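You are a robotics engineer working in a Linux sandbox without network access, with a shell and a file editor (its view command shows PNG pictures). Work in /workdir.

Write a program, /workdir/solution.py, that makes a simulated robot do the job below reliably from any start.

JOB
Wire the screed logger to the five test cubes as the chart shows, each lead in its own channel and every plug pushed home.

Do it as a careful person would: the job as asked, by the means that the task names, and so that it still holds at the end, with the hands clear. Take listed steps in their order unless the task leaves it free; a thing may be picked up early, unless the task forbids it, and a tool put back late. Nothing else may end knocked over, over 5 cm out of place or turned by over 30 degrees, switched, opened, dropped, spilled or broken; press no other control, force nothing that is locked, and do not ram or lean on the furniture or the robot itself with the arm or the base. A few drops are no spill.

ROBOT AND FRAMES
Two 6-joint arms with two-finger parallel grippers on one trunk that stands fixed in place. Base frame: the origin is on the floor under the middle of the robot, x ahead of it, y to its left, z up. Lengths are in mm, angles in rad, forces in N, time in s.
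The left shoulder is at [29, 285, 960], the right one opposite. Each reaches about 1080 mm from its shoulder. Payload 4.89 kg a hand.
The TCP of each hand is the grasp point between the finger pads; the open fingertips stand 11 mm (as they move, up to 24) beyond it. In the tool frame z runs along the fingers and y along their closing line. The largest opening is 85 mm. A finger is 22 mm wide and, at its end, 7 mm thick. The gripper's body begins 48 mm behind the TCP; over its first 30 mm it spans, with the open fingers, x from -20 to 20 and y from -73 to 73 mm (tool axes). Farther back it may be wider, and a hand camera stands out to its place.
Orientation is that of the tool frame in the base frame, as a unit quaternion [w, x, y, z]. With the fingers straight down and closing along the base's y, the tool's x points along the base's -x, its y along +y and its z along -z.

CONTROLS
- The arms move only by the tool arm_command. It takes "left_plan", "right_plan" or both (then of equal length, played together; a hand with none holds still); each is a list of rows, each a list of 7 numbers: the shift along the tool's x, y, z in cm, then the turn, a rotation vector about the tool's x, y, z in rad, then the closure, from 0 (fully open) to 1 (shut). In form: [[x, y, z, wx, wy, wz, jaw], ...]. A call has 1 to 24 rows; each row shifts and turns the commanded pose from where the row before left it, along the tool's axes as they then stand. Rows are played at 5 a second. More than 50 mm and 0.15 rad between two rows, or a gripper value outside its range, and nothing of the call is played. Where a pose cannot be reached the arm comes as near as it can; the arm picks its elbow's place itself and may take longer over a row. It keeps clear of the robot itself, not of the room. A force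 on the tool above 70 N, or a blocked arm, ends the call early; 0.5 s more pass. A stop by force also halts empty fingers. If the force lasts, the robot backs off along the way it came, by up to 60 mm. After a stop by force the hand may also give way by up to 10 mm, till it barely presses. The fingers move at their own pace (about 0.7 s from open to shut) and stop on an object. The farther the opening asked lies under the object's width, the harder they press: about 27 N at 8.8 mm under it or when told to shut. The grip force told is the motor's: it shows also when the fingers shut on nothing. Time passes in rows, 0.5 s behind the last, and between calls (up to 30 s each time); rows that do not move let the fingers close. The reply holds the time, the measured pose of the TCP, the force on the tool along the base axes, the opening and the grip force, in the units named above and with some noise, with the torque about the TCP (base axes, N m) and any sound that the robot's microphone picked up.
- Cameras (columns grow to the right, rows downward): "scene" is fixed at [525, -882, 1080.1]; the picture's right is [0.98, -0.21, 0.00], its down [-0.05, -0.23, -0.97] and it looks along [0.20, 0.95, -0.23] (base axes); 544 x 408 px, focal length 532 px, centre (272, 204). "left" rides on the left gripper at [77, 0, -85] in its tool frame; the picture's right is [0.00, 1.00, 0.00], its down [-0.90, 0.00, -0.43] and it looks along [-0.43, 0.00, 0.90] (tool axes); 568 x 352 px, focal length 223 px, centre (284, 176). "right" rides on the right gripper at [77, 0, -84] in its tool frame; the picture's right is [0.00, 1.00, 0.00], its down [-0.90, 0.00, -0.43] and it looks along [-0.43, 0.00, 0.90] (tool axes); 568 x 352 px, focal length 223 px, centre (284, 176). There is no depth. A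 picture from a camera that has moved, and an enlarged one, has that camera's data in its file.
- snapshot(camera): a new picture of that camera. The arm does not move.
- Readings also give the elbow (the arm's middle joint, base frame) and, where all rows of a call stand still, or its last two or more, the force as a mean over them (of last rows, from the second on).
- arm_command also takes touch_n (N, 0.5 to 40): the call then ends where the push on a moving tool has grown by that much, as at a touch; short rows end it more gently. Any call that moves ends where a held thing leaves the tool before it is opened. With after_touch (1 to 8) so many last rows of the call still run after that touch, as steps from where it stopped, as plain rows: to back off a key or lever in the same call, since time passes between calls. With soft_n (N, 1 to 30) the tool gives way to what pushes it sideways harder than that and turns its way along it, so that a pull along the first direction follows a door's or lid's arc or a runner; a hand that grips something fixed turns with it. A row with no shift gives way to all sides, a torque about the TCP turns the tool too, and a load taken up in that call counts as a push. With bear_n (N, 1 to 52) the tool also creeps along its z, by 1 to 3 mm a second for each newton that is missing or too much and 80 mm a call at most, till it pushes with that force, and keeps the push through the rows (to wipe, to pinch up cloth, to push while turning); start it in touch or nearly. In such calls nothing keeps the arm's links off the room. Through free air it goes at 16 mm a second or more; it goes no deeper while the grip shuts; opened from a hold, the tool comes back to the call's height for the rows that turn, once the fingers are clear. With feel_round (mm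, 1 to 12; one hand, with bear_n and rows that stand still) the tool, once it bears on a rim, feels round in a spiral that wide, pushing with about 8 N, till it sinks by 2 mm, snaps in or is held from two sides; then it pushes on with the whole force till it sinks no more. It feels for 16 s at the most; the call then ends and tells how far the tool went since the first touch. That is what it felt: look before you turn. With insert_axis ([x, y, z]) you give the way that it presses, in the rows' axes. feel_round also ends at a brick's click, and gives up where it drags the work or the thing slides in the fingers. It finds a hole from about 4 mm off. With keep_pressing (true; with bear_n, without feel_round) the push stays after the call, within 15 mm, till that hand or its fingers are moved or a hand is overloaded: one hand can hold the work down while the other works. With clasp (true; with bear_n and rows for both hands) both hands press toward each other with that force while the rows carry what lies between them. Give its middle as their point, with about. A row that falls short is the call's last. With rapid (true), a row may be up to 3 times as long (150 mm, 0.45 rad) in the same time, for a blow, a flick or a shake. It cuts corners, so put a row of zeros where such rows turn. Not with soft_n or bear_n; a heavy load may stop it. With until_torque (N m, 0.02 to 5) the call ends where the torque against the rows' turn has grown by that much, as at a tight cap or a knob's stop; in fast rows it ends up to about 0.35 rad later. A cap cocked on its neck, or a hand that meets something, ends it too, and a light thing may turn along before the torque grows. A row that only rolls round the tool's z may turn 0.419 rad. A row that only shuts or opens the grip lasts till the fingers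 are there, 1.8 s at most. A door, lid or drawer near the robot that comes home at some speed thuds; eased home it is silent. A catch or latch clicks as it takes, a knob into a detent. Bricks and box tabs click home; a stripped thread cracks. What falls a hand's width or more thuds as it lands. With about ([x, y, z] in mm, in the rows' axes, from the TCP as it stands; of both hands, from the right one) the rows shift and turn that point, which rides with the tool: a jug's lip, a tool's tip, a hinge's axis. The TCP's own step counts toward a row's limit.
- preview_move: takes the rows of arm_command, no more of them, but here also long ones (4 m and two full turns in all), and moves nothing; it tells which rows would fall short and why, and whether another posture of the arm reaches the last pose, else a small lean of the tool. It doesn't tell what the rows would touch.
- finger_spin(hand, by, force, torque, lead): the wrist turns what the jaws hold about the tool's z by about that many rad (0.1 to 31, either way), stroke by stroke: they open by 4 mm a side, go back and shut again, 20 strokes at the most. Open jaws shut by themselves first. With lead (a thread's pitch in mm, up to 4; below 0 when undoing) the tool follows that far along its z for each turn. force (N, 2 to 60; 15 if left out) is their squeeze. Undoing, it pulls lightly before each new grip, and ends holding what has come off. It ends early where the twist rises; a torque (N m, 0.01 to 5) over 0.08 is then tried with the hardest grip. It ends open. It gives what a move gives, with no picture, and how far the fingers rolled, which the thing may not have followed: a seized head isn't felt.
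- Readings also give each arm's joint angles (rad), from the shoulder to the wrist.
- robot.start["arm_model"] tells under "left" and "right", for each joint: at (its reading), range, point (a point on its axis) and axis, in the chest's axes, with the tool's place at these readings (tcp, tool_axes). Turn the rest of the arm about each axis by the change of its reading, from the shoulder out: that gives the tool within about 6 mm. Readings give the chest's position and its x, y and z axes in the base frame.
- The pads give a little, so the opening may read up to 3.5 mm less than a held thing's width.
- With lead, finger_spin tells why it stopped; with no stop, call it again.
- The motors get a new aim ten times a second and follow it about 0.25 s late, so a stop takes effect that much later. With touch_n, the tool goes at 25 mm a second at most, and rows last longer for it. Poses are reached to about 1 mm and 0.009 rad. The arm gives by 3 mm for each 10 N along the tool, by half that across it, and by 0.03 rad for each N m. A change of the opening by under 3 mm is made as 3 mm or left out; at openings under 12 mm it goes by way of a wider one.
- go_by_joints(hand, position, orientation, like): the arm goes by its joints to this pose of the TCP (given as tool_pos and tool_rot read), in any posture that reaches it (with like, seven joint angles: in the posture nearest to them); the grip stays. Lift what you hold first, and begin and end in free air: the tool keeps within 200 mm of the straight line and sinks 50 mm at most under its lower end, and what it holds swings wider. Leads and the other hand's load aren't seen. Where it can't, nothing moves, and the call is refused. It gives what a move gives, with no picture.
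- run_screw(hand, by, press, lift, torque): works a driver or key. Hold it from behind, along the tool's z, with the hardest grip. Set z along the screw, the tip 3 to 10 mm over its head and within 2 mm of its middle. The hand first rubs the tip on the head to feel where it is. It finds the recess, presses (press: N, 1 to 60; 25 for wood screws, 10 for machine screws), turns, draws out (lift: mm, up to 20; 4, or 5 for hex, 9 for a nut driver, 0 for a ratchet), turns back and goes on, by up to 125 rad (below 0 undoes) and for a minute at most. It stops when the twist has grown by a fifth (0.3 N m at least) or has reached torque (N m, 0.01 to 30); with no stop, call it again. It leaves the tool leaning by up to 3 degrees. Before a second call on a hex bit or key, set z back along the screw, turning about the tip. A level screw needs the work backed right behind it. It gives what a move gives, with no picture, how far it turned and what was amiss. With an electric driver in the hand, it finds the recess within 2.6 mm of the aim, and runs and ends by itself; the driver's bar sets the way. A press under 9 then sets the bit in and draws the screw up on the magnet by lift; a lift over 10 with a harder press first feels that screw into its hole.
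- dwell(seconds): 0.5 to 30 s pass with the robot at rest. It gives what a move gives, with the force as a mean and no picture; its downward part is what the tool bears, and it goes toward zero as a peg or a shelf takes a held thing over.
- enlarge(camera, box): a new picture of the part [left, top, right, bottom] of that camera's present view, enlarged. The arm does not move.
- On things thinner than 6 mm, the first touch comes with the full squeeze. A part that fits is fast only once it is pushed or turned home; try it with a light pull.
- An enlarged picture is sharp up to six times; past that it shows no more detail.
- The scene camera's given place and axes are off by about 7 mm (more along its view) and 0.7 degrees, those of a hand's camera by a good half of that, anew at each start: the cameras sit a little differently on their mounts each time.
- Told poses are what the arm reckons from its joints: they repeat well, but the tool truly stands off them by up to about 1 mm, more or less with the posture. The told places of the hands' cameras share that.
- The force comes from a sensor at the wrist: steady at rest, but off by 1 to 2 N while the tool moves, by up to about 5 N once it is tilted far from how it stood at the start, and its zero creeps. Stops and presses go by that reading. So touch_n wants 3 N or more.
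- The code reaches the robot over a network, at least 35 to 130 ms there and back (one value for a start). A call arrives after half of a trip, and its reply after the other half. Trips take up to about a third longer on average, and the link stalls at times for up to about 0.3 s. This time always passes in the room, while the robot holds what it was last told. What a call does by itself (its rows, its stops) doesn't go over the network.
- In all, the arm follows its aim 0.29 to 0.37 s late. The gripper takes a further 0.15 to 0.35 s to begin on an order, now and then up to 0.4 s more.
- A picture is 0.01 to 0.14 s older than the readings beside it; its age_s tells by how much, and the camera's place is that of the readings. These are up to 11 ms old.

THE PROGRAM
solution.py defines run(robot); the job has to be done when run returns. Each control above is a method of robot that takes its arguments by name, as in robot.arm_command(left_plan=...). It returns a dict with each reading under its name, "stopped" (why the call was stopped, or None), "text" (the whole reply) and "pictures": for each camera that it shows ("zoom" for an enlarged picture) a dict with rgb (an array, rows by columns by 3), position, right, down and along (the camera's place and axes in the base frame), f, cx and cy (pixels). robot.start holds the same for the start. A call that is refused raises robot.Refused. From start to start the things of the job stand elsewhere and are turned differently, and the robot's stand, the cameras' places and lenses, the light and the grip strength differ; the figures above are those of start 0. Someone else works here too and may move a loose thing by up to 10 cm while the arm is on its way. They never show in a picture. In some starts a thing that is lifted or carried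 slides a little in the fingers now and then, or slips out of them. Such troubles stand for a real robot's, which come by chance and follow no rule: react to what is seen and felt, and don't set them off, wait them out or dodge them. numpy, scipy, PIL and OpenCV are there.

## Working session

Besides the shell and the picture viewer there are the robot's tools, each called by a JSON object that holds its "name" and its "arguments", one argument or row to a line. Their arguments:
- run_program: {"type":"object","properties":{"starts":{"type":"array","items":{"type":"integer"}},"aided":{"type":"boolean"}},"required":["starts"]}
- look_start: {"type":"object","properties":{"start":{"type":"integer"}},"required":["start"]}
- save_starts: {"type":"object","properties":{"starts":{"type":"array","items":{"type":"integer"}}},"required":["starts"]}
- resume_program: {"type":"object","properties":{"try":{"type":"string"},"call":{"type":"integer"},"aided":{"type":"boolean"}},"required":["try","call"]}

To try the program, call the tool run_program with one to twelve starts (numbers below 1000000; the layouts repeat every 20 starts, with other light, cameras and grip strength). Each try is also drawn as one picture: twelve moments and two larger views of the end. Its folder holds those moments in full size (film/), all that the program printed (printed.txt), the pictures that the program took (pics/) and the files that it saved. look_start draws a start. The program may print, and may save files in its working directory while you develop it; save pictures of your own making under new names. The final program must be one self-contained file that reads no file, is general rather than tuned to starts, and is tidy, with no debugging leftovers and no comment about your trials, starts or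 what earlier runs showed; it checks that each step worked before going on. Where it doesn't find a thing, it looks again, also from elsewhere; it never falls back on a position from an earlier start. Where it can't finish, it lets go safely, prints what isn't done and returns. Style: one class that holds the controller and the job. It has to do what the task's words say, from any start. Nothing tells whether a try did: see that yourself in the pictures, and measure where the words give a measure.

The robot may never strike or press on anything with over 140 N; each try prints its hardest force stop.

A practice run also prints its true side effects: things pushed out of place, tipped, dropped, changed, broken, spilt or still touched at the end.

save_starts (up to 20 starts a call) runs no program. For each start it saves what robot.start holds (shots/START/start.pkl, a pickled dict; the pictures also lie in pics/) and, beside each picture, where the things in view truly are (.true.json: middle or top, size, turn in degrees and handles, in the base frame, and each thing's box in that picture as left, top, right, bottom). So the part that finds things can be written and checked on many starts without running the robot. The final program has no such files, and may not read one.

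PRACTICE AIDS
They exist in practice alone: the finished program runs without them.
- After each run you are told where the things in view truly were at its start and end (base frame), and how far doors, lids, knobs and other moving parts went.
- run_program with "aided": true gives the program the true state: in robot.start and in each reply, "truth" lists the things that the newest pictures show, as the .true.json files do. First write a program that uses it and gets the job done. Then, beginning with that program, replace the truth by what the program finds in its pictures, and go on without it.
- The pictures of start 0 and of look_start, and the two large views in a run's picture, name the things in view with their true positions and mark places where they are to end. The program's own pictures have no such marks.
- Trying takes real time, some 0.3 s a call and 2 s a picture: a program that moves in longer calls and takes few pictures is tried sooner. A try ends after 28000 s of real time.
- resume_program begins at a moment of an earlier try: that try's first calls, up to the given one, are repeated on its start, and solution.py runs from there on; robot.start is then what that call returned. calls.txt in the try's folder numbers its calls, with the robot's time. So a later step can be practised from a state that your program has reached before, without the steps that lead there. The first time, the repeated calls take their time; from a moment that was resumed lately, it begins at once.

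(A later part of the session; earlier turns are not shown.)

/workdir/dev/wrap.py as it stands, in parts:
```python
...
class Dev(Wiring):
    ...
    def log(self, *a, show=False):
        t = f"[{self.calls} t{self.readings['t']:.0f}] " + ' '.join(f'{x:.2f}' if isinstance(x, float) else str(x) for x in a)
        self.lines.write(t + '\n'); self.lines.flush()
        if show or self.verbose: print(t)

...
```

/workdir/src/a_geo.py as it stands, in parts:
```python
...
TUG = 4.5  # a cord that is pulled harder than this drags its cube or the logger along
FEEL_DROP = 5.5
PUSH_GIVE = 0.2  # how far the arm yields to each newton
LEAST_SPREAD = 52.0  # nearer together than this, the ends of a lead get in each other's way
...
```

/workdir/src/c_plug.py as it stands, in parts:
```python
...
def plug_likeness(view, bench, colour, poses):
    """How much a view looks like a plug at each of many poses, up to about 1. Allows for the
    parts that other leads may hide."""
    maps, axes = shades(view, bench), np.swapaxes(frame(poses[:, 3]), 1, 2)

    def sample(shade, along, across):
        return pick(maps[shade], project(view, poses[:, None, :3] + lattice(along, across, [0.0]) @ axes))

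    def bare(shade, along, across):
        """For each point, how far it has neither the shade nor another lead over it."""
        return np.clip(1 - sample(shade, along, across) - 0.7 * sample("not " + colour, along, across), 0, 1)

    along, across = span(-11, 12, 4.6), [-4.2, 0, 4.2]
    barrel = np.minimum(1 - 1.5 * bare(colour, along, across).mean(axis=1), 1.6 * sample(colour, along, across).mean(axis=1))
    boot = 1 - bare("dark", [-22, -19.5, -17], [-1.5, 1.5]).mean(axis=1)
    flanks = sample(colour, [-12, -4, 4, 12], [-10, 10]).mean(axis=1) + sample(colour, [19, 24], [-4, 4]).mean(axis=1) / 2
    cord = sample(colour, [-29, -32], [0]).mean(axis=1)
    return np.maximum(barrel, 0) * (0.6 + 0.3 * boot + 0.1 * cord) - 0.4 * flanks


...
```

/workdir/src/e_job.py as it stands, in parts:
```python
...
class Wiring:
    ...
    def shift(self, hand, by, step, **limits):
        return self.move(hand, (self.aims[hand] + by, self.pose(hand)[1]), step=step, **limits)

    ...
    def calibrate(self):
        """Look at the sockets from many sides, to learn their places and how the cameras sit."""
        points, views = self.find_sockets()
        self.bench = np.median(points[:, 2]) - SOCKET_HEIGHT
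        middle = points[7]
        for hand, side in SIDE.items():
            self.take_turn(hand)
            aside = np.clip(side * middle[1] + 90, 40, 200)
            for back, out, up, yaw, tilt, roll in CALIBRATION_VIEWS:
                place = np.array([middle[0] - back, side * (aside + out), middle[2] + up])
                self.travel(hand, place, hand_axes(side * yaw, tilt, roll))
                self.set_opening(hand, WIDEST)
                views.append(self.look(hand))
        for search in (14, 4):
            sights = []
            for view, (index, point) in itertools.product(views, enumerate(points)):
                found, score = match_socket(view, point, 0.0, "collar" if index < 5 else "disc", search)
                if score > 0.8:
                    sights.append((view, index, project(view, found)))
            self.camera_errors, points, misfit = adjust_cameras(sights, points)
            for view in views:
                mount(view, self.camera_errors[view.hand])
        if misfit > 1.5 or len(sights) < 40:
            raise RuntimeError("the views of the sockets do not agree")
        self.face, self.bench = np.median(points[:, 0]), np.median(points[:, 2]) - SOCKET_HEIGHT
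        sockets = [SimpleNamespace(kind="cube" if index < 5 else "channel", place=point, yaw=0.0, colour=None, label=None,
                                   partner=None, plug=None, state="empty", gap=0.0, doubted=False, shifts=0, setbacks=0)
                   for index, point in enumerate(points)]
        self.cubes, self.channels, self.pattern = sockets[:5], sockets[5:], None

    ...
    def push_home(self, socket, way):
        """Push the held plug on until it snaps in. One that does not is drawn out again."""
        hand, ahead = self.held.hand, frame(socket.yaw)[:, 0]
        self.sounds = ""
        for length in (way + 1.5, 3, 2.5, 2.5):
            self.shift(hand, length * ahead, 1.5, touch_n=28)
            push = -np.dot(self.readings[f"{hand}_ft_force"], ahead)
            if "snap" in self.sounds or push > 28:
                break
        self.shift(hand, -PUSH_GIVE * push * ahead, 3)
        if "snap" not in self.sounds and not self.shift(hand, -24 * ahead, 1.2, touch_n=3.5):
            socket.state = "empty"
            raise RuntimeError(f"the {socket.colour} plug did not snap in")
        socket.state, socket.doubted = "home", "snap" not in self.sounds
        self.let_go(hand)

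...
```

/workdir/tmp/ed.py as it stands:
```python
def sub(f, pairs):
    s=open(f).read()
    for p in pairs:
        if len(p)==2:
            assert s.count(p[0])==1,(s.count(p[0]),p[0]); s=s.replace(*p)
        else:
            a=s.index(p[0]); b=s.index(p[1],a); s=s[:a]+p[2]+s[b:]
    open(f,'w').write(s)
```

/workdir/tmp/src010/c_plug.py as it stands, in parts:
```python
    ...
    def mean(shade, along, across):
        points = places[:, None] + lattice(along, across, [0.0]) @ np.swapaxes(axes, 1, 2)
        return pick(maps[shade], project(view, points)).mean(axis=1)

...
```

```bash
cd /workdir && cat dev/wrap.py && ls runs | tail -20 && cat runs/019_start4/printed.txt | tail -20
```

```text
# ================================================================ development only
import pickle, time, traceback
np.set_printoptions(precision=1, suppress=True, linewidth=200)
_fit_plug, _match_socket = fit_plug, match_socket
LAST = {}


def fit_plug(views, *a, **k):
    r = _fit_plug(views, *a, **k)
    LAST.setdefault('fits', []).append((views, r))
    return r


def match_socket(view, guess, yaw, kind, *a, **k):
    r = _match_socket(view, guess, yaw, kind, *a, **k)
    LAST[kind] = (view, r)
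    return r


class Dev(Wiring):
    n = 0
    verbose = VERBOSE

    def __init__(self, robot):
        self.lines = open('log.txt', 'w'); self.truth = None; self.calls = 0; self.events = []
        for h in SIDE:
            if h not in robot.start.get('pictures', {}):
                robot.start.setdefault('pictures', {})[h] = robot.snapshot(camera=h)['pictures'][h]
        super().__init__(robot)

    def log(self, *a, show=False):
        t = f"[{self.calls} t{self.readings['t']:.0f}] " + ' '.join(f'{x:.2f}' if isinstance(x, float) else str(x) for x in a)
        self.lines.write(t + '\n'); self.lines.flush()
        if show or self.verbose: print(t)

    def save(self, name, view, poses=(), points=(), file=None):
        im = np.clip(view.rgb, 0, 255).astype(np.uint8).copy()
        for pose in poses:
            pts = plug_outline(view, pose)[0][::3]
            for u in project(view, plug_points(pose, np.r_[pts, [[PIN_END, 0, 0]]])):
                cv2.circle(im, (int(u[0] * 8), int(u[1] * 8)), 6, (255, 0, 255), -1, cv2.LINE_AA, 3)
        for p in points:
            u = project(view, p); cv2.circle(im, (int(u[0] * 8), int(u[1] * 8)), 14, (0, 255, 255), -1, cv2.LINE_AA, 3)
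        self.n += 1
        cv2.imwrite(file or f'd{self.calls:04d}_{self.n % 10}{name}.jpg', im[::-1, ::-1, ::-1])

    def view_of(self, hand, picture):
        v = super().view_of(hand, picture); self.lastview = v; return v

    def look(self, hand, *a, **k):
        v = super().look(hand, *a, **k); self.calls += 1
        self.lines.write(f'   look {self.calls} {hand} {self.camera_errors[hand].round(4).tolist()}\n')
        return v

    def reaches(self, *a):
        self.calls += 1; return super().reaches(*a)

    def play(self, hand, rows, **k):
        self.calls += (len(rows) + 23) // 24
        try:
            return super().play(hand, rows, **k)
        finally:
            r = self.readings
            extra = [l for l in r['text'].splitlines() if not l.startswith(('left', 'right', 'chest', 't:', 'stopped', 'truth'))]
            self.lines.write(f"   {self.calls} t{r['t']} {hand} n={len(rows)} {k} pos {r[hand+'_tool_pos']} F {r[hand+'_ft_force']} op {r[hand+'_opening']} {(r['stopped'] or '')[:60]} {' | '.join(extra)[:300]}\n")

    def true_plug(self, colour, near):
        T = [t for t in self.readings.get('truth') or [] if t['name'] == colour + ' plug']
        if not T: return None
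        t = min(T, key=lambda t: np.linalg.norm(np.array(t['centre']) - near[:3]))
        a = np.radians(t['yaw'] + 90)
        return np.r_[np.array(t['centre']) - 2 * frame(a)[:, 0], np.degrees(wrap(a)), t.get('tilt', 90)]

    def calibrate(self):
        super().calibrate()
        self.log('cal face', self.face, 'bench', self.bench, 'y0', self.channels[2].place[1])

    def inspect_cube(self, cube):
        try: super().inspect_cube(cube)
        except RuntimeError: self.save('cube', self.lastview); raise
        self.log('cube', cube.place, 'yaw', float(np.degrees(cube.yaw)), 'dx', float(cube.place[0] - self.face))

    def learn_chart(self):
        try: super().learn_chart()
        finally: self.save('chart', self.lastview)
        got = ''.join(s.colour[0] for s in self.cubes + self.channels)
        self.log('chart', got, show=got != 'rygwbrybgw')

    def check_socket(self, socket, views):
        LAST['fits'] = []
        r = super().check_socket(socket, views)
        v, (pose, met) = max(LAST['fits'], key=lambda f: f[1][1])
        like = plug_likeness(v[0], self.bench, socket.colour, pose[None])[0]
        self.lines.write(f'      socket {socket.colour} {r} met {met:.2f} like {like:.2f} gap {socket.place[0]-15-pose[0]:.1f}\n')
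        if socket.state != r or v[0].f > 600: self.log('SOCKET', 'near' if v[0].f > 600 else 'far', socket.colour, socket.state, '->', r, met, float(like), float(socket.place[0]-15-pose[0])); self.save('sock', v[0], [pose]); self.events.append('sock' + r[0])
        return r

    def look_over_bench(self, attempt):
        super().look_over_bench(attempt); self.top_call = self.calls
        for side, v in zip('LR', self.views): cv2.imwrite(f'd{self.top_call:04d}_{side}top.jpg', np.clip(v.rgb, 0, 255).astype(np.uint8)[::-1, ::-1, ::-1])

    def find_loose_plugs(self):
        super().find_loose_plugs()
        P = [s.plug for s in self.sockets if s.plug]
        for side, v in zip('LR', self.views): self.save('', v, [p.pose for p in P], file=f'd{self.top_call:04d}_{side}top.jpg')
        self.log('state', ''.join(s.state[0] for s in self.sockets), ' '.join(f'{p.colour[0]}{p.score:.2f}/{self.grip_for(p, self.view_over(p.pose)).cost:.2f}/{np.degrees(p.pose[3]):.0f}' for p in P))
        if len(P) != sum(s.state == 'empty' for s in self.sockets): self.log('MISSING plugs', len(P)); self.events.append('missing')

    def choose_hand(self, start, goal, *a):
        r = super().choose_hand(start, goal, *a); self.log('hand', *r, start[:3], float(np.degrees(start[3])), '->', goal[:3]); return r

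    def measure_plug(self, hand, plug, tilt):
        LAST['fits'] = []; g = None
        try:
            g = super().measure_plug(hand, plug, tilt); return g
        finally:
            if LAST['fits']:
                views, (pose, met) = max(LAST['fits'][1:] or LAST['fits'], key=lambda f: f[1][1])
                pts = [] if g is None else plug_points(pose, [[g.station + a, g.aside + s * (g.opening / 2 + b), 0] for a in (-11, 0, 11) for s in (1, -1) for b in (0, 7)])
                for v in views: self.save('near', v, [pose], pts)
                self.log('plug', plug.colour, pose[:3], np.degrees(pose[3:5]), float(pose[5]), 'met', met, 'clutter', float(g.cost) if g else -1.0, 'grip', g and (g.station, round(float(g.aside), 1), round(float(g.opening), 1)), 'true', self.true_plug(plug.colour, pose))
                if g and not g.firm: self.events.append(f'@{g.station}')
            else: self.save('near', self.lastview)

    def take_hold(self, hand, pose, tilt, grip):
        try: return super().take_hold(hand, pose, tilt, grip)
        finally:
            place, axes = grip_pose(pose, tilt, 0, grip)
            self.log('grip miss(tool)', (self.pose(hand)[0] - place) @ axes, 'op', self.readings[hand + '_opening'], 'force', self.readings[hand + '_grip_force'])

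    def inspect_logger(self, m):
        try: super().inspect_logger(m)
        finally: self.save('logger', self.lastview, points=[c.place for c in self.channels])
        self.log('logger', m.place, 'yaw', float(np.degrees(m.yaw)), 'dx', float(m.place[0] - self.face))

    def best_spot(self, s, cord=None):
        r = super().best_spot(s, cord); self.log('spot', self.name(s), r[0][:2], float(r[1])); return r

    def sight_held(self, colour, other):
        LAST['fits'] = []; before = self.held.offset.copy(), self.held.axis.copy()
        try: return super().sight_held(colour, other)
        finally:
            if LAST['fits']:
                views, (pose, met) = max(LAST['fits'], key=lambda f: f[1][1])
                self.save('held', views[0], [pose])
                self.log('held', self.held.offset, 'd', self.held.offset - before[0], 'ang', np.degrees(pose[3:5]), float(pose[5]), 'met', met, len(LAST['fits']), 'true-est', None if self.true_plug(colour, pose) is None else self.true_plug(colour, pose) - np.r_[pose[:3], 0, 0])

    def find_hole(self, socket):
        LAST.pop('rim', None)
        try:
            r = super().find_hole(socket); self.log('hole by', r - self.held_pose()[:3], 'vs survey', LAST['rim'][1][0] - socket.place, 'score', LAST['rim'][1][1]); return r
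        finally:
            if 'rim' in LAST: self.save('rim', LAST['rim'][0], points=[LAST['rim'][1][0]])

    def push_home(self, socket, way):
        super().push_home(socket, way); self.log('inserted', socket.colour, self.sounds or 'NO SNAP')
        if 'snap' not in self.sounds: self.events.append('NOSNAP-FAST')

    def name(self, s):
        return s.colour[0] + ('L' if s.place[1] > s.partner.place[1] else 'R')

    def act(self, text):
        self.events.append(text); self.log('ACT', text)

    def move_plug(self, s, spot):
        self.act(('' if spot is None else '>') + self.name(s)); super().move_plug(s, spot)

    def push_again(self, s):
        self.act(f'again{self.name(s)}'); super().push_again(s)

    def report(self, text):
        self.log('SETBACK', text)
        self.events.append('!' + ' '.join(text.split()[-3:])[:22] + '!')


def restore(job):
    S = STATE
    job.camera_errors = {h: np.array(e) for h, e in S['errors'].items()}; job.face, job.bench = S['face'], S['bench']
    names = {c[0]: c for c in COLOURS}
    places = S['cubes'] + [[S['face'], S['y0'] + (2 - i) * 38, S['bench'] + 35] for i in range(5)]
    socks = [SimpleNamespace(kind='cube' if i < 5 else 'channel', place=np.array(p), yaw=0.0, colour=names[c], label=None, partner=None, plug=None,
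             state={'h': 'home', 'e': 'empty', 'p': 'proud'}[s], gap=0.0, doubted=False, shifts=0, setbacks=0) for i, (p, c, s) in enumerate(zip(places, 'rygwbrybgw', S['state']))]
    for s in socks: s.partner = [o for o in socks if o.colour == s.colour and o is not s][0]
    job.sockets, job.cubes, job.channels = socks, socks[:5], socks[5:]
    job.log('cal face', job.face, 'bench', job.bench, 'y0', S['y0'])
    for c in job.cubes: job.log('cube', c.place)
    job.get_clear(); job.settle(job.channels[0]); job.get_clear()
    if S.get('yank'):
        s = job.sockets[S['yank']]; pose = job.seat(s); hand, tilt = job.choose_hand(pose, pose)
        job.openings[hand] = 21.0; job.travel(hand, *grip_pose(pose, tilt, 50)); job.take_hold(hand, pose, tilt, BARREL_GRIP)
        job.shift(hand, [-22, 5, 0], 2, touch_n=12); job.let_go(hand); job.get_clear()


def run(robot):
    job = Dev(robot); t = time.time()
    if STATE: restore(job)
    job.run()
    job.log('END', ''.join(s.state[0] for s in job.sockets), ' '.join(job.events)[:700], show=True)
015_start12
015_start3
015_start5
015_start8
015_start9
016_start3
017_start3
018_start1
019_start0
019_start13
019_start14
019_start15
019_start16
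019_start17
019_start18
019_start19
019_start2
019_start4
019_start6
019_start7
[453 t861] END hhhhhhhhhh wL wR gR rR gL rL bL bR yR yL @12 yL
```

```bash
cd /workdir && ls runs/019_start4 | grep -v '^d0' ; grep -n "inserted\|ACT" runs/019_start4/log.txt; grep -n "ACT wL" -A75 runs/019_start4/log.txt | grep -v "look \|socket " | cut -c1-220 | tail -42
```

```text
calls.txt
film
film.png
log.txt
pics
printed.txt
solution.py
109:[88 t129] ACT wL
140:[113 t176] inserted white heard: snap
161:[122 t194] ACT wR
193:[148 t242] inserted white heard: snap
214:[157 t261] ACT gR
244:[181 t309] inserted green heard: snap
265:[190 t327] ACT rR
296:[216 t378] inserted red heard: snap
317:[225 t397] ACT gL
347:[249 t442] inserted green heard: snap
368:[258 t461] ACT rL
398:[283 t510] inserted red heard: snap
419:[292 t529] ACT bL
449:[317 t586] inserted blue heard: snap
470:[326 t604] ACT bR
500:[350 t649] inserted blue heard: snap
521:[359 t666] ACT yR
552:[386 t726] inserted yellow heard: snap
573:[395 t747] ACT yL
612:[420 t799] ACT yL
642:[444 t842] inserted yellow heard: snap
125-   102 t159.1 right n=20 {'touch_n': 4.5} pos [836.9, -216.7, 789.6] F [0.0, 0.1, 0.1] op 14.0  
127-[103 t159] held [-1.4 -0.7 19.5] d [ 1.8 -0.7 -1.7] ang [ 0.5 -1.1] 1.01 met 0.98 1 true-est [ 2.2  1.2 -2.   0.  89. ]
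128-   104 t160.7 right n=4 {'touch_n': 4} pos [846.2, -215.8, 788.4] F [-0.4, 0.3, -0.4] op 14.0  
129-   105 t163.1 right n=20 {'touch_n': 3} pos [850.7, -216.2, 788.6] F [-1.0, 0.5, 0.0] op 14.0 stopped in row 9 (right hand): the force on the tool changed 
131-[106 t163] held [-1.1 -0.4 18.8] d [ 0.2  0.3 -0.7] ang [ 0.  -0.2] 1.00 met 0.98 1 true-est [ 2.4  0.6 -2.7  0.  90. ]
132-[106 t163] hole by [0.  0.1 6.2] vs survey [-2.8 -0.   1.5] score 0.96
133-   107 t164.6 right n=3 {} pos [848.1, -215.7, 788.5] F [0.1, 0.4, -0.3] op 14.0  
134-   108 t165.9 right n=3 {} pos [848.8, -216.1, 794.1] F [-0.1, 0.4, -0.3] op 14.0  
135-   109 t168.9 right n=11 {'touch_n': 10} pos [855.1, -216.2, 794.9] F [-4.6, -0.2, 0.1] op 14.0  
136-   110 t171.3 right n=8 {'touch_n': 28} pos [864.2, -216.5, 795.0] F [-6.5, 0.2, 2.8] op 14.0  heard: snap
137-   111 t172.4 right n=2 {} pos [864.2, -216.4, 794.9] F [-3.8, -0.6, 2.8] op 14.0  
138-   112 t174.4 right n=2 {} pos [864.2, -216.5, 794.9] F [0.1, 0.7, -0.1] op 22.8  
139-   113 t176.2 right n=5 {} pos [853.5, -216.0, 837.8] F [0.2, 0.7, -0.4] op 22.8  
140-[113 t176] inserted white heard: snap
141-   114 t179.3 right n=12 {} pos [560.6, -419.2, 1020.2] F [-0.1, 0.9, -0.1] op 22.8  
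142-   115 t182.5 left n=12 {} pos [830.0, 92.2, 981.1] F [-0.1, -0.4, 0.0] op 85.0  
143-   116 t183.6 left n=2 {} pos [830.0, 92.4, 980.9] F [-0.6, -0.5, 0.4] op 85.0  
145-   118 t186.9 left n=12 {} pos [560.1, 420.4, 1020.8] F [-0.2, -0.8, 0.3] op 85.0  
146-   119 t189.4 right n=9 {} pos [829.6, -305.9, 981.1] F [-0.2, 0.1, 0.4] op 22.8  
147-   120 t191.4 right n=2 {} pos [829.4, -306.1, 981.1] F [0.0, 0.1, 0.3] op 85.0  
149-   122 t194.1 right n=9 {} pos [560.1, -419.7, 1020.0] F [0.4, 0.6, 0.1] op 85.0  
160-[122 t194] state eeeeeeeeeh r1.00/0.00/-9 y0.97/0.00/-9 g0.99/0.00/9 w1.00/0.00/-18 b0.97/0.00/-9 r0.99/0.00/-9 y0.99/0.00/-9 b0.97/0.00/-9 g0.96/0.00/9
161-[122 t194] ACT wR
162-[123 t194] hand right 0.24 [ 786.2 -281.   746.5] -18.00 -> [ 881.  -276.8  774.6]
163-   124 t198.4 right n=10 {} pos [830.1, -294.5, 876.7] F [-0.4, 0.6, 0.5] op 85.0  
164-   125 t199.6 right n=2 {} pos [830.2, -294.8, 876.8] F [0.1, 0.6, 0.2] op 85.0  
166-   127 t201.5 right n=5 {} pos [761.2, -273.6, 837.5] F [-0.3, 1.2, 0.3] op 21.7  
168-[128 t202] plug white [ 786.9 -282.   747.4] [-17.5   1.5] 1.03 met 0.63 clutter 0.00 grip (-4, 0.0, 21.0) true [ 787.1 -281.4  747.   -18.    90. ]
169-   129 t204.9 right n=7 {'touch_n': 5} pos [773.5, -277.7, 784.2] F [0.3, 0.9, 0.4] op 21.7  
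170-   130 t206.1 right n=2 {} pos [774.4, -277.0, 782.2] F [-0.1, 0.5, 0.3] op 21.7  
171-   131 t209.5 right n=14 {'touch_n': 3.5} pos [778.5, -278.7, 765.9] F [0.3, 0.9, 0.7] op 21.7 stopped in row 14 (right hand): the force on the tool change 
172-   132 t210.7 right n=2 {} pos [778.7, -278.5, 766.9] F [0.2, 0.4, 0.3] op 21.7  
173-   133 t212.2 right n=2 {} pos [778.7, -278.5, 766.9] F [0.1, 0.5, 0.3] op 14.0  
174-[133 t212] grip miss(tool) [-0.5  0.9  0.1] op 14.00 force 30.00
175-   134 t213.6 right n=3 {'touch_n': 12} pos [778.9, -278.7, 773.3] F [-0.1, 0.7, -0.3] op 14.0  
176-   135 t215.7 right n=4 {'touch_n': 4.5} pos [752.7, -270.5, 773.4] F [0.5, 0.9, -0.2] op 14.0  
177-   136 t223.2 right n=19 {'touch_n': 4.5} pos [836.2, -276.3, 788.8] F [-0.2, 0.9, 0.5] op 14.0  
179-[137 t223] held [-1.7 -0.6 19.6] d [ 1.7 -0.6 -1.5] ang [ 0.2 -1.6] 1.01 met 0.95 1 true-est [ 1.4  0.7 -1.1  0.  89. ]
180-   138 t224.9 right n=4 {'touch_n': 4} pos [844.9, -276.5, 787.9] F [-0.2, 0.7, -0.4] op 14.0  
181-   139 t227.4 right n=20 {'touch_n': 3} pos [850.3, -276.6, 787.7] F [-0.7, 0.7, -0.2] op 14.0 stopped in row 10 (right hand): the force on the tool change 
183-[140 t227] held [-1.2 -0.7 18.8] d [ 0.5 -0.1 -0.8] ang [ 0.3 -0.2] 1.00 met 0.95 1 true-est [ 2.5  1.1 -1.9  0.  90. ]
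184-[140 t227] hole by [-0.   0.3  7. ] vs survey [-2.5  0.2  1.5] score 0.97
```

```bash
cd /workdir && grep -n "ACT\|SETBACK\|state\|grip miss\| plug " runs/019_start17/log.txt | cut -c1-200; cat runs/019_start17/printed.txt | tail -3
```

```text
116:[95 t148] state eeeeeeeeee r0.98/0.00/-18 y0.99/0.00/12 g0.98/0.00/-6 w0.95/0.00/-12 b0.98/0.00/0 r0.97/0.23/-21 y0.98/0.00/9 b0.99/0.00/0 g0.95/0.00/-3 w0.90/0.00/-9
117:[95 t148] ACT wR
124:[101 t156] plug white [ 754.9 -282.9  746.9] [-13.    1.7] 1.03 met 0.93 clutter 0.00 grip (-4, 0.0, 21.0) true [ 754.1 -282.6  747.   -13.    90. ]
129:[105 t166] grip miss(tool) [-0.6 -0.2  0.5] op 14.00 force 41.90
167:[128 t212] state eeeheeeeee r0.98/0.00/-21 y0.99/0.00/15 g0.98/0.00/-6 b0.98/0.00/0 r0.97/0.22/-21 y0.98/0.00/9 b0.99/0.00/0 g0.95/0.00/-3 w0.86/0.00/-3
168:[128 t212] ACT wL
175:[134 t220] plug white [ 770.5 -225.   747.8] [-7.1  1.4] 1.03 met 0.97 clutter 0.00 grip (-4, 0.0, 21.0) true [ 770.  -224.8  747.    -7.    90. ]
181:[139 t231] grip miss(tool) [ 0.  -0.5  0.1] op 14.00 force 42.10
219:[162 t276] state eeeheeeeeh r0.98/0.00/-18 y0.99/0.00/18 g0.98/0.00/-6 b0.99/0.00/0 r0.96/0.23/-21 y0.98/0.00/9 b0.99/0.00/0 g0.95/0.00/-3
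220:[162 t276] ACT bL
227:[168 t284] plug blue [ 683.3 -350.5  746.9] [0.2 1.6] 1.01 met 0.91 clutter 0.00 grip (-4, 0.0, 21.0) true [ 682. -350.  747.    0.   90.]
233:[173 t295] grip miss(tool) [-0.6 -0.2 -0.2] op 14.00 force 41.60
271:[197 t352] state eeeheeeheh r0.98/0.00/-21 y0.99/0.00/18 g0.97/0.00/-6 b0.98/0.00/-87 r0.95/0.23/-21 y0.98/0.00/9 g0.93/0.00/-3
272:[197 t352] ACT bR
279:[203 t361] plug blue [ 695.  -365.6  747.4] [-86.    1.3] 1.01 met 0.93 clutter 0.00 grip (-4, 0.0, 21.0) true [ 694.9 -366.   747.   -86.    90. ]
285:[208 t372] grip miss(tool) [-0.7  0.3  0.1] op 14.00 force 41.40
323:[231 t420] state eeehheeheh r0.99/0.00/-18 y1.00/0.00/12 g0.99/0.00/-6 r0.97/0.22/-24 y0.98/0.00/9 g0.94/0.00/-3
324:[231 t420] ACT gR
331:[237 t428] plug green [771.4 -95.  747. ] [-4.1  1.5] 1.01 met 0.92 clutter 0.00 grip (-4, 0.0, 21.0) true [771.  -94.9 747.   -4.   90. ]
337:[242 t439] grip miss(tool) [-0.8  0.2 -0.2] op 14.00 force 41.70
375:[265 t488] state eeehheehhh r0.98/0.00/-18 y0.99/0.00/12 g1.00/0.00/27 r0.97/0.18/-24 y0.98/0.00/9
376:[265 t488] ACT gL
383:[271 t496] plug green [777.9 -43.1 747.2] [29.   1.2] 1.00 met 0.88 clutter 0.00 grip (-4, 0.0, 21.0) true [777.3 -43.  747.   29.   90. ]
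389:[276 t507] grip miss(tool) [-0.6 -0.7 -0.3] op 14.00 force 41.90
427:[299 t555] state eehhheehhh r0.98/0.00/-18 y1.00/0.00/18 r0.98/0.19/-24 y0.98/0.00/9
428:[299 t555] ACT rR
435:[305 t562] plug red [680.3   1.4 747. ] [-22.7   1.5] 1.02 met 0.96 clutter 0.20 grip (-28, -1.1, 13.2) true [679.2   1.8 747.  -23.   90. ]
442:[311 t575] grip miss(tool) [-1.1  0.8 -3.6] op 3.10 force 37.90
469:[327 t614] state eehhheehhh r1.00/0.03/3 y0.99/0.00/12 r0.91/0.00/-3 y0.98/0.00/9
470:[327 t614] ACT rR
477:[333 t621] plug red [754.  -47.2 747.8] [-4.8 -1.5] 1.02 met 0.97 clutter 0.00 grip (-4, 0.0, 21.0) true [753.  -46.8 748.   -5.   87. ]
482:[337 t632] grip miss(tool) [-0.3 -0.5  1.8] op 14.00 force 41.70
520:[360 t679] state eehhhhehhh r1.00/0.04/33 y0.99/0.00/15 y0.98/0.00/15
522:[360 t679] ACT >rL
529:[366 t687] plug red [720.3  59.  747.8] [31.4  0.9] 1.01 met 0.61 clutter 0.03 grip (-4, 1.1, 18.8) true [720.3  58.9 747.   32.   90. ]
536:[372 t700] grip miss(tool) [-0.5 -0.5 -0.3] op 14.00 force 41.90
562:[387 t734] state eehhhhehhh r0.97/0.01/6 y1.00/0.00/21 y0.98/0.00/12
563:[387 t734] ACT yR
570:[393 t743] plug yellow [790.9  67.8 747.7] [14.7  1.2] 1.00 met 0.88 clutter 0.00 grip (-4, 0.0, 21.0) true [790.1  68.5 747.   14.   90. ]
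575:[397 t753] grip miss(tool) [-0.7 -0.4  1.3] op 14.00 force 41.40
613:[421 t806] state eehhhhhhhh r0.79/0.17/-6 y1.00/0.00/54
615:[421 t806] ACT >rL
622:[427 t815] plug red [ 784.7 -109.8  750.5] [  0.1 -10.1] 0.84 met 0.48 clutter 0.86 grip (19, 0.0, 21.0) true [ 783.  -107.9  750.    -2.    76. ]
624:[428 t818] grip miss(tool) [  0.6   1.1 -30.7] op 21.70 force 1.30
625:[428 t818] SETBACK Setback: the fingers met something on the way down.
645:[437 t837] state eehhhhhhhh r0.78/0.25/12 y1.00/0.00/54
647:[437 t837] ACT >rL
654:[443 t845] plug red [ 784.1 -108.9  749.8] [ -1.3 -10.5] 1.00 met 0.63 clutter 0.83 grip (-4, 0.0, 21.0) true [ 783.  -108.9  750.    -2.    78. ]
659:[447 t855] grip miss(tool) [0.3 0.  2. ] op 14.00 force 41.50
664:[452 t868] SETBACK Setback: the lead is caught.
687:[465 t896] state eehhhhhhhh r0.80/0.54/-6 y1.00/0.00/48
688:[465 t896] ACT yL
695:[471 t904] plug yellow [780.1 101.7 747.9] [46.6  1. ] 1.00 met 0.86 clutter 0.00 grip (-4, 0.0, 21.0) true [779.6 101.6 747.   46.   90. ]
701:[476 t915] grip miss(tool) [-0.7 -0.2  0.4] op 14.00 force 41.90
739:[499 t962] state ehhhhhhhhh r0.81/0.89/-21
740:[499 t962] ACT rL
747:[505 t971] plug red [746.6 -52.8 750.3] [-28.8   7.2] 0.91 met 0.29 clutter -1.00 grip None true [742.2 -49.1 752.  -26.   67. ]
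748:[505 t971] SETBACK Setback: the red plug cannot be made out.
768:[514 t991] state ehhhhhhhhh r0.78/0.97/-21
769:[514 t991] ACT rL
776:[520 t1000] plug red [742.4 -49.6 753.2] [-28.5 -22. ] 1.02 met 0.55 clutter 0.60 grip (31, 0.0, 12.0) true [742.2 -49.1 752.  -26.   67. ]
784:[527 t1014] grip miss(tool) [  0.    0.1 -58.3] op 28.00 force 0.00
785:[527 t1014] SETBACK Setback: the fingers came down on something, and have spread to push it aside.
805:[536 t1032] state ehhhhhhhhh r0.74/0.37/-30
806:[536 t1032] ACT rL
813:[542 t1041] plug red [741.7 -53.4 752.1] [-18.   -3.9] 1.09 met 0.30 clutter 0.47 grip (-20, -1.1, 18.8) true [743.1 -50.3 750.  -21.   82. ]
820:[548 t1054] grip miss(tool) [-0.9  0.9 -0.1] op 14.00 force 41.50
847:[563 t1095] state ehhhhhhhhh r0.94/0.16/-24
848:[563 t1095] ACT rL
855:[569 t1103] plug red [750.9  11.5 752.6] [-27.2 -14.8] 1.01 met 0.77 clutter 0.17 grip (4, 0.6, 19.8) true [751.2  11.9 750.  -28.   75. ]
862:[575 t1115] grip miss(tool) [-0.3  0.6 -5.9] op 0.00 force 32.40
863:[575 t1115] SETBACK Setback: the fingers did not close on the plug alone.
885:[586 t1138] state ehhhhhhhhh r0.89/0.16/-27
886:[586 t1138] ACT rL
893:[592 t1146] plug red [747.6   4.3 749.9] [-29.2  -9.6] 1.01 met 0.87 clutter 0.21 grip (-4, 1.1, 18.8) true [747.3   4.  749.  -31.   79. ]
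899:[597 t1157] grip miss(tool) [-0.3  0.7  1.6] op 14.00 force 41.40
937:[621 t1209] END hhhhhhhhhh wR wL bL bR gR gL rR @-28 rR >rL yR >rL @19 !the way down.! >rL !lead is caught.! yL rL !be made out.! rL @31 !push it aside.! rL @-20 rL @4 !the plug alone.! rL
[621 t1209] END hhhhhhhhhh wR wL bL bR gR gL rR @-28 rR >rL yR >rL @19 !the way down.! >rL !lead is caught.! yL rL !be made out.! rL @31 !push it aside.! rL @-20 rL @4 !the plug alone.! rL
```

```bash
cd /workdir && ls runs/019_start4/pics | tail -8; ls runs/019_start4/film; tail -30 runs/019_start4/log.txt | cut -c1-200; cat dev/tops.py
```

```text
486_zoom.json
486_zoom.png
490_zoom.json
490_zoom.png
501_zoom.json
501_zoom.png
505_zoom.json
505_zoom.png
00_0s.png
01_37s.png
02_61s.png
03_99s.png
04_149s.png
05_211s.png
06_263s.png
07_366s.png
08_506s.png
09_666s.png
10_747s.png
11_861s.png
[437 t830] held [-1.5  0.3 16.8] d [ 0.8  0.4 -0.8] ang [ 0.6 -0.1] 1.00 met 0.86 1 true-est [ 3.1  0.3 -2.3  0.  90. ]
[437 t830] hole by [-0.   0.2  7.4] vs survey [-2.7  0.2  1.8] score 0.97
   438 t831.2 left n=2 {} pos [847.3, 73.8, 785.2] F [0.0, -0.9, -0.5] op 14.0  
   439 t832.6 left n=3 {} pos [847.8, 74.1, 792.3] F [-0.4, -0.8, -0.4] op 14.0  
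   440 t835.5 left n=11 {'touch_n': 10} pos [854.0, 73.8, 792.6] F [-4.3, -0.5, 0.1] op 14.0  
   441 t838.1 left n=9 {'touch_n': 28} pos [864.4, 73.7, 792.7] F [-7.1, 0.2, 2.1] op 14.0  heard: snap
   442 t839.2 left n=2 {} pos [864.3, 73.7, 792.6] F [-0.8, -0.6, 1.7] op 14.0  
   443 t840.8 left n=2 {} pos [864.3, 73.7, 792.5] F [-0.4, -0.5, -0.5] op 22.8  
   444 t842.3 left n=4 {} pos [853.2, 73.8, 835.2] F [-0.1, -0.7, -0.7] op 22.8  
[444 t842] inserted yellow heard: snap
   445 t846.1 left n=15 {} pos [559.6, 418.8, 1021.3] F [0.3, -1.0, -0.3] op 22.8  
   446 t849.2 left n=12 {} pos [829.4, 91.8, 979.6] F [0.4, -0.6, -0.1] op 22.8  
   447 t851.2 left n=2 {} pos [829.5, 92.1, 979.4] F [0.5, -0.7, -0.1] op 85.0  
   look 448 left [0.9957, -1.7069, -2.4993, -0.0013, -0.0078, -0.0014]
   449 t854.5 left n=12 {} pos [560.5, 420.2, 1018.4] F [0.1, -0.7, -0.7] op 85.0  
   450 t857.0 right n=9 {} pos [829.8, -306.8, 981.1] F [-0.4, 0.5, 0.6] op 85.0  
   451 t858.2 right n=2 {} pos [829.8, -306.8, 980.9] F [-0.5, 0.3, 0.3] op 85.0  
   look 452 right [0.0274, -0.483, 2.6735, -0.0037, 0.002, -0.0039]
   453 t860.8 right n=9 {} pos [560.6, -421.0, 1018.6] F [0.4, 1.4, 0.1] op 85.0  
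      socket red home met 0.71 like 0.82 gap 0.4
      socket yellow home met 0.79 like 0.92 gap -0.7
      socket green home met 0.79 like 0.93 gap -0.3
      socket white home met 0.91 like 0.89 gap -1.4
      socket blue home met 0.86 like 0.96 gap -0.3
      socket red home met 0.80 like 0.84 gap -0.8
      socket yellow home met 0.80 like 0.67 gap -1.1
      socket blue home met 0.78 like 0.83 gap -0.8
      socket green home met 0.83 like 0.76 gap -0.6
      socket white home met 0.92 like 0.90 gap 0.9
[453 t861] END hhhhhhhhhh wL wR gR rR gL rL bL bR yR yL @12 yL
import sys,glob
from PIL import Image, ImageDraw
run=sys.argv[1]; a=int(sys.argv[2]); b=int(sys.argv[3]); sc=float(sys.argv[4]) if len(sys.argv)>4 else 0.7
fs=sorted(glob.glob(f'/workdir/runs/{run}/d*top.jpg'))
pairs={}
for f in fs: pairs.setdefault(f.split('/')[-1][:5],[]).append(f)
ims=[]
for k,v in list(pairs.items())[a:b]:
    W=Image.new('RGB',(1136,352))
    for i,f in enumerate(v[:2]): W.paste(Image.open(f),(568*i,0))
    W=W.resize((int(1136*sc),int(352*sc)),Image.LANCZOS); ImageDraw.Draw(W).text((3,3),k,fill=(255,0,255)); ims.append(W)
w,h=ims[0].size; cols=2
W=Image.new('RGB',(w*cols,h*((len(ims)+1)//2)))
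for k,i in enumerate(ims): W.paste(i,(k%2*w,k//2*h))
W.save('/workdir/tmp/m.png'); print(len(pairs))
```

```bash
cd /workdir && python dev/tops.py 019_start17 360 600
```

```text
Traceback (most recent call last):
  File "/workdir/dev/tops.py", line 12, in <module>
    w,h=ims[0].size; cols=2
        ~~~^^^
IndexError: list index out of range
```

```bash
cd /workdir && python - <<'P'
import re,glob
for run in sorted(glob.glob('runs/019_*')):
    L=open(run+'/log.txt').read().splitlines()
    rows=[l.split() for l in L if l.startswith('      socket')]
    last=rows[-10:]
    print(run[9:],' '.join(f"{r[1][0]}{float(r[-1]):+.1f}" for r in last))
L=open('runs/019_start4/log.txt').read().splitlines()
rows=[l.split() for l in L if l.startswith('      socket')]
for i in range(0,len(rows),10): print(' '.join(f"{r[1][0]}{float(r[-1]):+.1f}" if r[2]!='empty' else '  -  ' for r in rows[i:i+10]))
P
python dev/tops.py 019_start17 7 17
```

```text
start0 r-0.3 y-0.9 g-0.9 w-0.9 b-0.2 r-1.3 y-1.3 b-0.5 g-0.3 w+0.8
start13 r-0.1 y-1.4 g-1.8 w-0.3 b-0.2 r-1.2 y-1.7 b-0.5 g-1.0 w+0.0
start14 r-0.2 y-1.9 g-1.1 w-0.2 b-0.7 r-1.6 y-1.3 b-1.1 g-0.8 w+0.1
start15 r-1.9 y-0.8 g-1.5 w-0.1 b+0.2 r-0.2 y-1.2 b-0.3 g-0.3 w+0.3
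start16 r-0.0 y-0.4 g-0.7 w-0.7 b-0.3 r-1.0 y-0.9 b+0.4 g-0.5 w+0.1
start17 r+0.8 y-0.2 g-0.5 w-1.1 b-0.5 r-1.2 y-1.4 b-1.0 g-1.5 w-1.0
start18 r+1.6 y+0.5 g-0.8 w-0.0 b-0.7 r-0.6 y-0.7 b-0.7 g-0.2 w+0.4
start19 r-0.2 y-0.7 g-1.3 w-0.6 b-0.6 r-2.0 y-0.9 b-0.9 g-0.8 w-0.5
start2 r-0.5 y-0.9 g-1.4 w-0.9 b-1.2 r-0.5 y-0.4 b-1.1 g-0.7 w+0.2
start4 r+0.4 y-0.7 g-0.3 w-1.4 b-0.3 r-0.8 y-1.1 b-0.8 g-0.6 w+0.9
start6 r-0.2 y-0.5 g-0.7 w-0.8 b-0.3 r-0.3 y-0.5 b-0.6 g-0.7 w-0.2
start7 r-1.5 y-0.6 g-1.0 w-0.3 b-1.0 r-0.8 y-0.8 b-0.6 g+0.2 w-0.2
  -     -     -     -     -     -     -     -     -     -  
  -     -     -     -     -     -     -     -     -   w+0.6
  -     -     -   w-1.3   -     -     -     -     -   w+0.7
  -     -     -   w-1.0   -     -     -     -   g-0.3 w+1.0
  -     -     -   w-1.5   -   r-0.5   -     -   g-0.8 w+0.6
  -     -   g+0.0 w-1.4   -   r-0.4   -     -   g-0.8 w+0.8
r+0.3   -   g-0.4 w-1.2   -   r-0.8   -     -   g-0.6 w+1.0
r+0.5   -   g-0.3 w-1.5   -   r-0.7   -   b-0.8 g-0.6 w+0.8
r+0.4   -   g-0.3 w-1.2 b-0.2 r-0.6   -   b-0.8 g-0.5 w+0.9
r+0.6   -   g-0.2 w-1.5 b-0.5 r-0.6 y-0.9 b-0.8 g-0.7 w+0.7
r+0.7   -   g-0.0 w-1.2 b-0.1 r-0.4 y-0.7 b-0.6 g-0.5 w+1.0
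r+0.4 y-0.7 g-0.3 w-1.4 b-0.3 r-0.8 y-1.1 b-0.8 g-0.6 w+0.9
19
```

View /workdir/tmp/m.png

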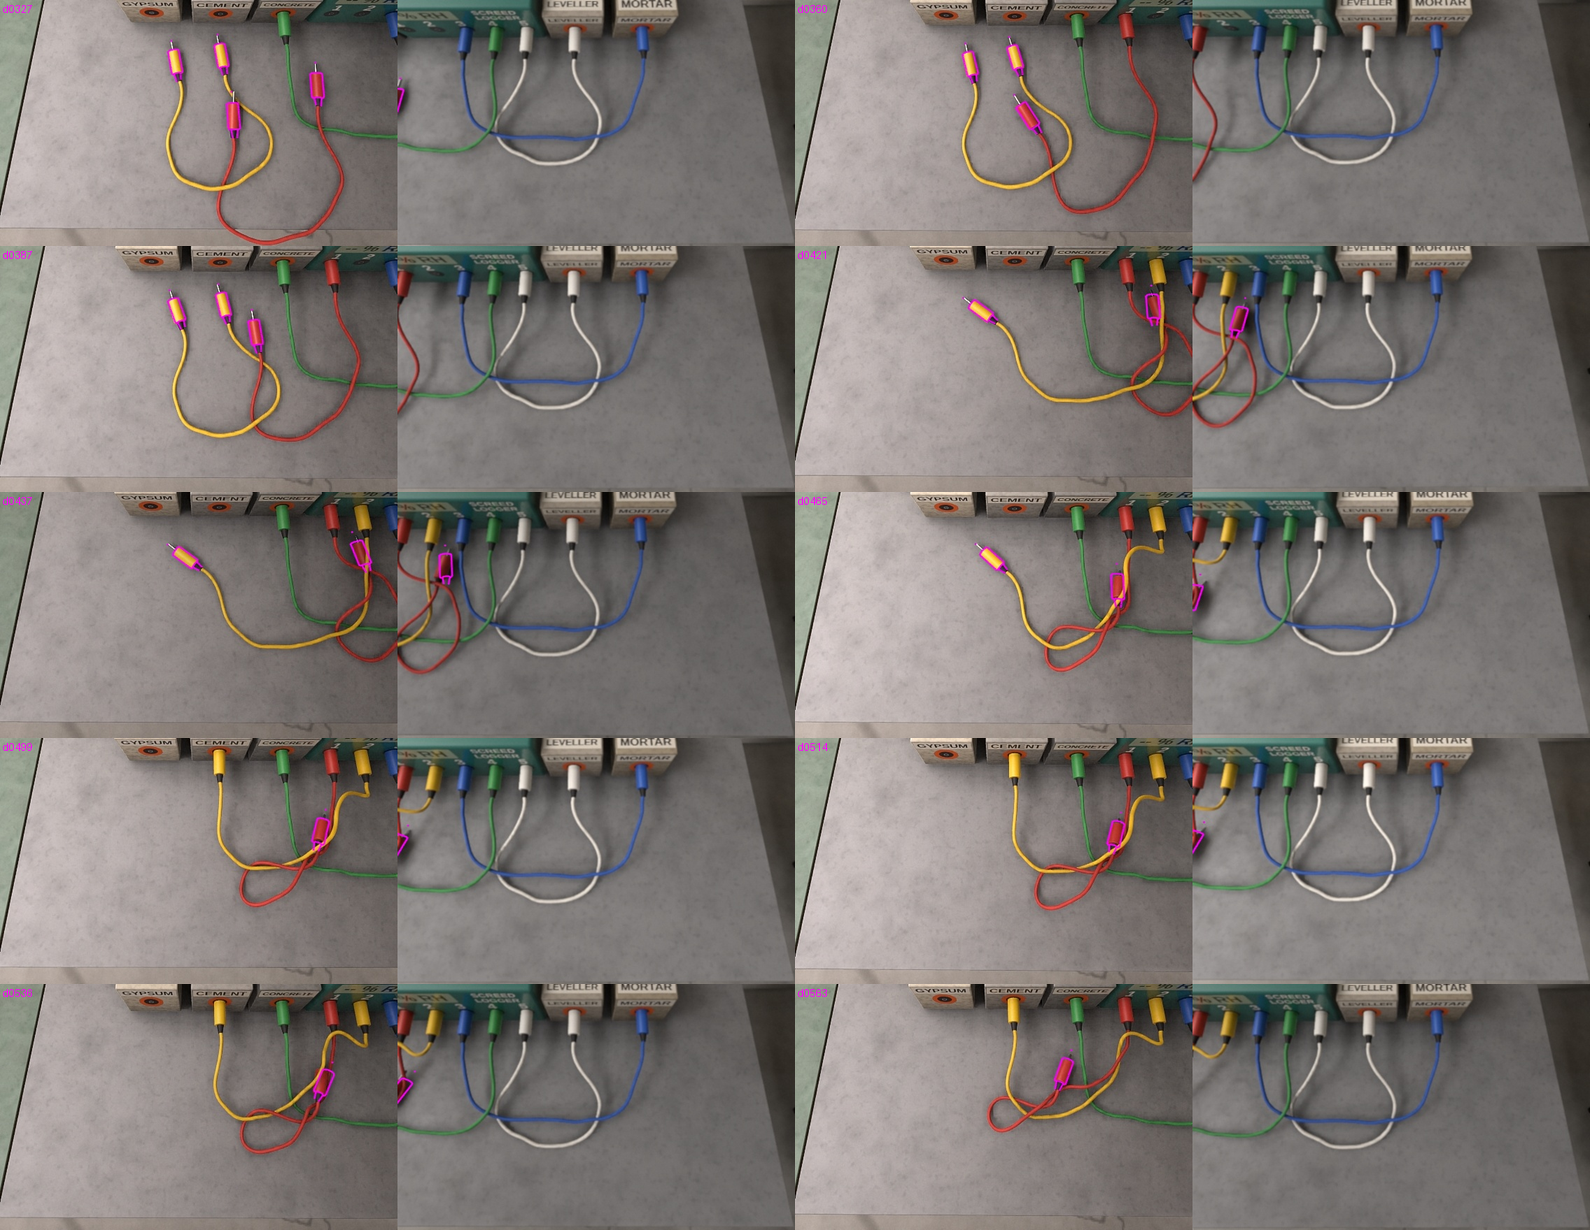

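```bash
cd /workdir && python - <<'P'
import re,glob
import numpy as np
for run in sorted(glob.glob('runs/019_*')):
    L=open(run+'/log.txt').read().splitlines()
    out=[];cur=[];touch=None
    for l in L:
        m=re.search(r"\{'touch_n': (\S+)\} pos \[(\S+), .*? F \[(\S+), (\S+), (\S+)\]",l)
        if m and m[1]=='3': touch=float(m[2]); cur=[]
        if m and m[1]=='28': cur.append(f"{float(m[2])-touch:.1f}/{-float(m[3]):.0f}{'s' if 'snap' in l else ''}")
        if 'inserted' in l: out.append(l.split()[3][0]+':'+','.join(cur))
    print(run[9:],' '.join(out))
P
```

```text
start0 w:13.7/8s g:14.0/9s w:14.7/8s b:12.9/11,15.2/15s b:14.1/9s r:13.6/7s g:13.9/6s y:14.2/7s y:14.3/7s r:13.9/7s
start13 w:13.7/8s w:13.6/8s g:12.0/11,14.4/14s b:14.2/8s b:13.9/8s r:14.2/9s r:13.7/6s g:14.1/7s y:14.3/7s y:14.2/6s
start14 w:13.8/6s w:13.5/7s g:14.0/7s b:13.9/7s b:14.2/7s g:13.3/8s r:14.6/7s y:14.0/8s r:13.9/7s y:14.9/7s
start15 w:14.1/6s w:14.1/7s g:13.9/7s g:13.9/6s r:13.5/6s b:13.9/7s b:14.1/8s y:14.1/6s y:13.8/6s r:13.4/6,15.2/12s
start16 w:14.2/7s g:14.0/7s w:13.1/9,15.3/13s b:14.1/7s b:13.9/6s r:14.2/8s g:14.2/7s y:13.9/8s r:14.0/7s y:14.1/6s
start17 w:13.8/6s w:14.8/6s b:13.8/6s b:14.1/5s g:14.4/6s g:14.1/6s r:14.1/7s y:13.9/6s y:13.7/7s r:13.9/7s
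start18 w:14.0/7s w:14.1/7s g:13.6/7s g:14.3/8s r:13.5/8s b:14.0/6s b:14.1/8s y:13.5/8s r:14.1/7s y:14.2/8s
start19 w:13.7/7s w:14.3/7s g:13.8/7s b:13.8/7s b:14.0/7s g:14.1/6s y:14.4/6s r:14.3/6s r:13.8/6s y:14.2/6s
start2 w:14.1/6s w:13.6/7s g:14.0/7s b:13.9/8s b:14.0/6s r:13.9/6s r:13.7/7s g:13.8/7s y:13.5/6s y:13.3/7s
start4 w:13.5/6s w:11.4/14,15.2/12s g:14.0/8s r:14.3/7s g:14.0/7s r:13.6/7s b:14.3/8s b:14.0/7s y:13.2/7s y:14.5/7s
start6 w:14.9/8s w:14.0/8s g:14.2/9s b:13.8/8s b:13.9/8s r:13.9/8s r:14.0/7s g:13.6/7s y:13.2/8s y:13.7/8s
start7 g:13.8/7s g:13.6/6s r:14.3/6s r:11.3/14,15.1/12s y:13.5/6s w:13.8/7s w:13.7/8s b:13.8/8s b:14.0/8s y:14.1/5s
```

```bash
cd /workdir && rm -rf tmp/src019 && cp -r src tmp/src019 && cd tmp && python - <<'P'
from ed import sub
sub('../src/e_job.py',[
('''        """Push the held plug on until it snaps in. One that does not is drawn out again."""''',
 '''        """Push the held plug on until it has snapped in and bears on the face. One that does not snap in,
        and does not hold against a light pull, is drawn out again."""'''),
('''        for length in (way + 1.5, 3, 2.5, 2.5):
            self.shift(hand, length * ahead, 1.5, touch_n=28)
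            push = -np.dot(self.readings[f"{hand}_ft_force"], ahead)
            if "snap" in self.sounds or push > 28:
                break
''','''        for length in (way + 1.5, 2.5, 2.5, 2.5):
            self.shift(hand, length * ahead, 1.5, touch_n=HARDEST_PUSH)
            push = -np.dot(self.readings[f"{hand}_ft_force"], ahead)
            if push > (FIRM_PUSH if "snap" in self.sounds else HARDEST_PUSH):
                break
'''),
('''        sockets = [SimpleNamespace(kind="cube" if index < 5 else "channel", place=point, yaw=0.0, colour=None, label=None,
                                   partner=None, plug=None, state="empty", gap=0.0, doubted=False, shifts=0, setbacks=0)
                   for index, point in enumerate(points)]
''','''        sockets = [SimpleNamespace(kind="cube" if index < 5 else "channel", place=point, yaw=0.0, colour=None,
                                   label=None, partner=None, plug=None, state="empty", gap=0.0, doubted=False,
                                   shifts=0, setbacks=0) for index, point in enumerate(points)]
'''),
])
sub('../src/a_geo.py',[
('''FEEL_DROP = 5.5
''','''FEEL_DROP = 5.5  # how far under its socket a pin first feels for the face
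FIRM_PUSH, HARDEST_PUSH = 10.0, 28.0
'''),
])
sub('../src/c_plug.py',[
('''    barrel = np.minimum(1 - 1.5 * bare(colour, along, across).mean(axis=1), 1.6 * sample(colour, along, across).mean(axis=1))
''','''    barrel = np.minimum(1 - 1.5 * bare(colour, along, across).mean(axis=1),
                        1.6 * sample(colour, along, across).mean(axis=1))
'''),
('''    flanks = sample(colour, [-12, -4, 4, 12], [-10, 10]).mean(axis=1) + sample(colour, [19, 24], [-4, 4]).mean(axis=1) / 2
''','''    flanks = sample(colour, [-12, -4, 4, 12], [-10, 10]).mean(axis=1)
    flanks += sample(colour, [19, 24], [-4, 4]).mean(axis=1) / 2
'''),
])
P
cd .. && awk 'length>120{print FILENAME": "FNR": "length}' src/*.py; python - <<'P'
import ast,glob,re,collections
s='\n'.join(open(f).read() for f in sorted(glob.glob('/workdir/src/[a-z]_*.py')))
t=ast.parse(s)
defs=set()
for n in t.body:
    if isinstance(n,(ast.FunctionDef,ast.ClassDef)): defs.add(n.name)
    if isinstance(n,ast.Assign):
        for x in ast.walk(n):
            if isinstance(x,ast.Name) and isinstance(x.ctx,ast.Store): defs.add(x.id)
    if isinstance(n,ast.ClassDef):
        for m in n.body:
            if isinstance(m,ast.FunctionDef): defs.add(m.name)
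for d in sorted(defs):
    if len(re.findall(r'\b'+d+r'\b',s))<2: print('unused',d)
for f in ast.walk(t):
    if isinstance(f,ast.FunctionDef):
        st={x.id for x in ast.walk(f) if isinstance(x,ast.Name) and isinstance(x.ctx,ast.Store)}|{a.arg for a in f.args.args}
        ld={x.id for x in ast.walk(f) if isinstance(x,ast.Name) and isinstance(x.ctx,ast.Load)}
        u=st-ld-{'_','self'}
        if u: print(f.name,u)
P
```

```text
unused BENCH_DEPTH
unused __init__
chart_bars {'count'}
word_shape {'labels'}
```

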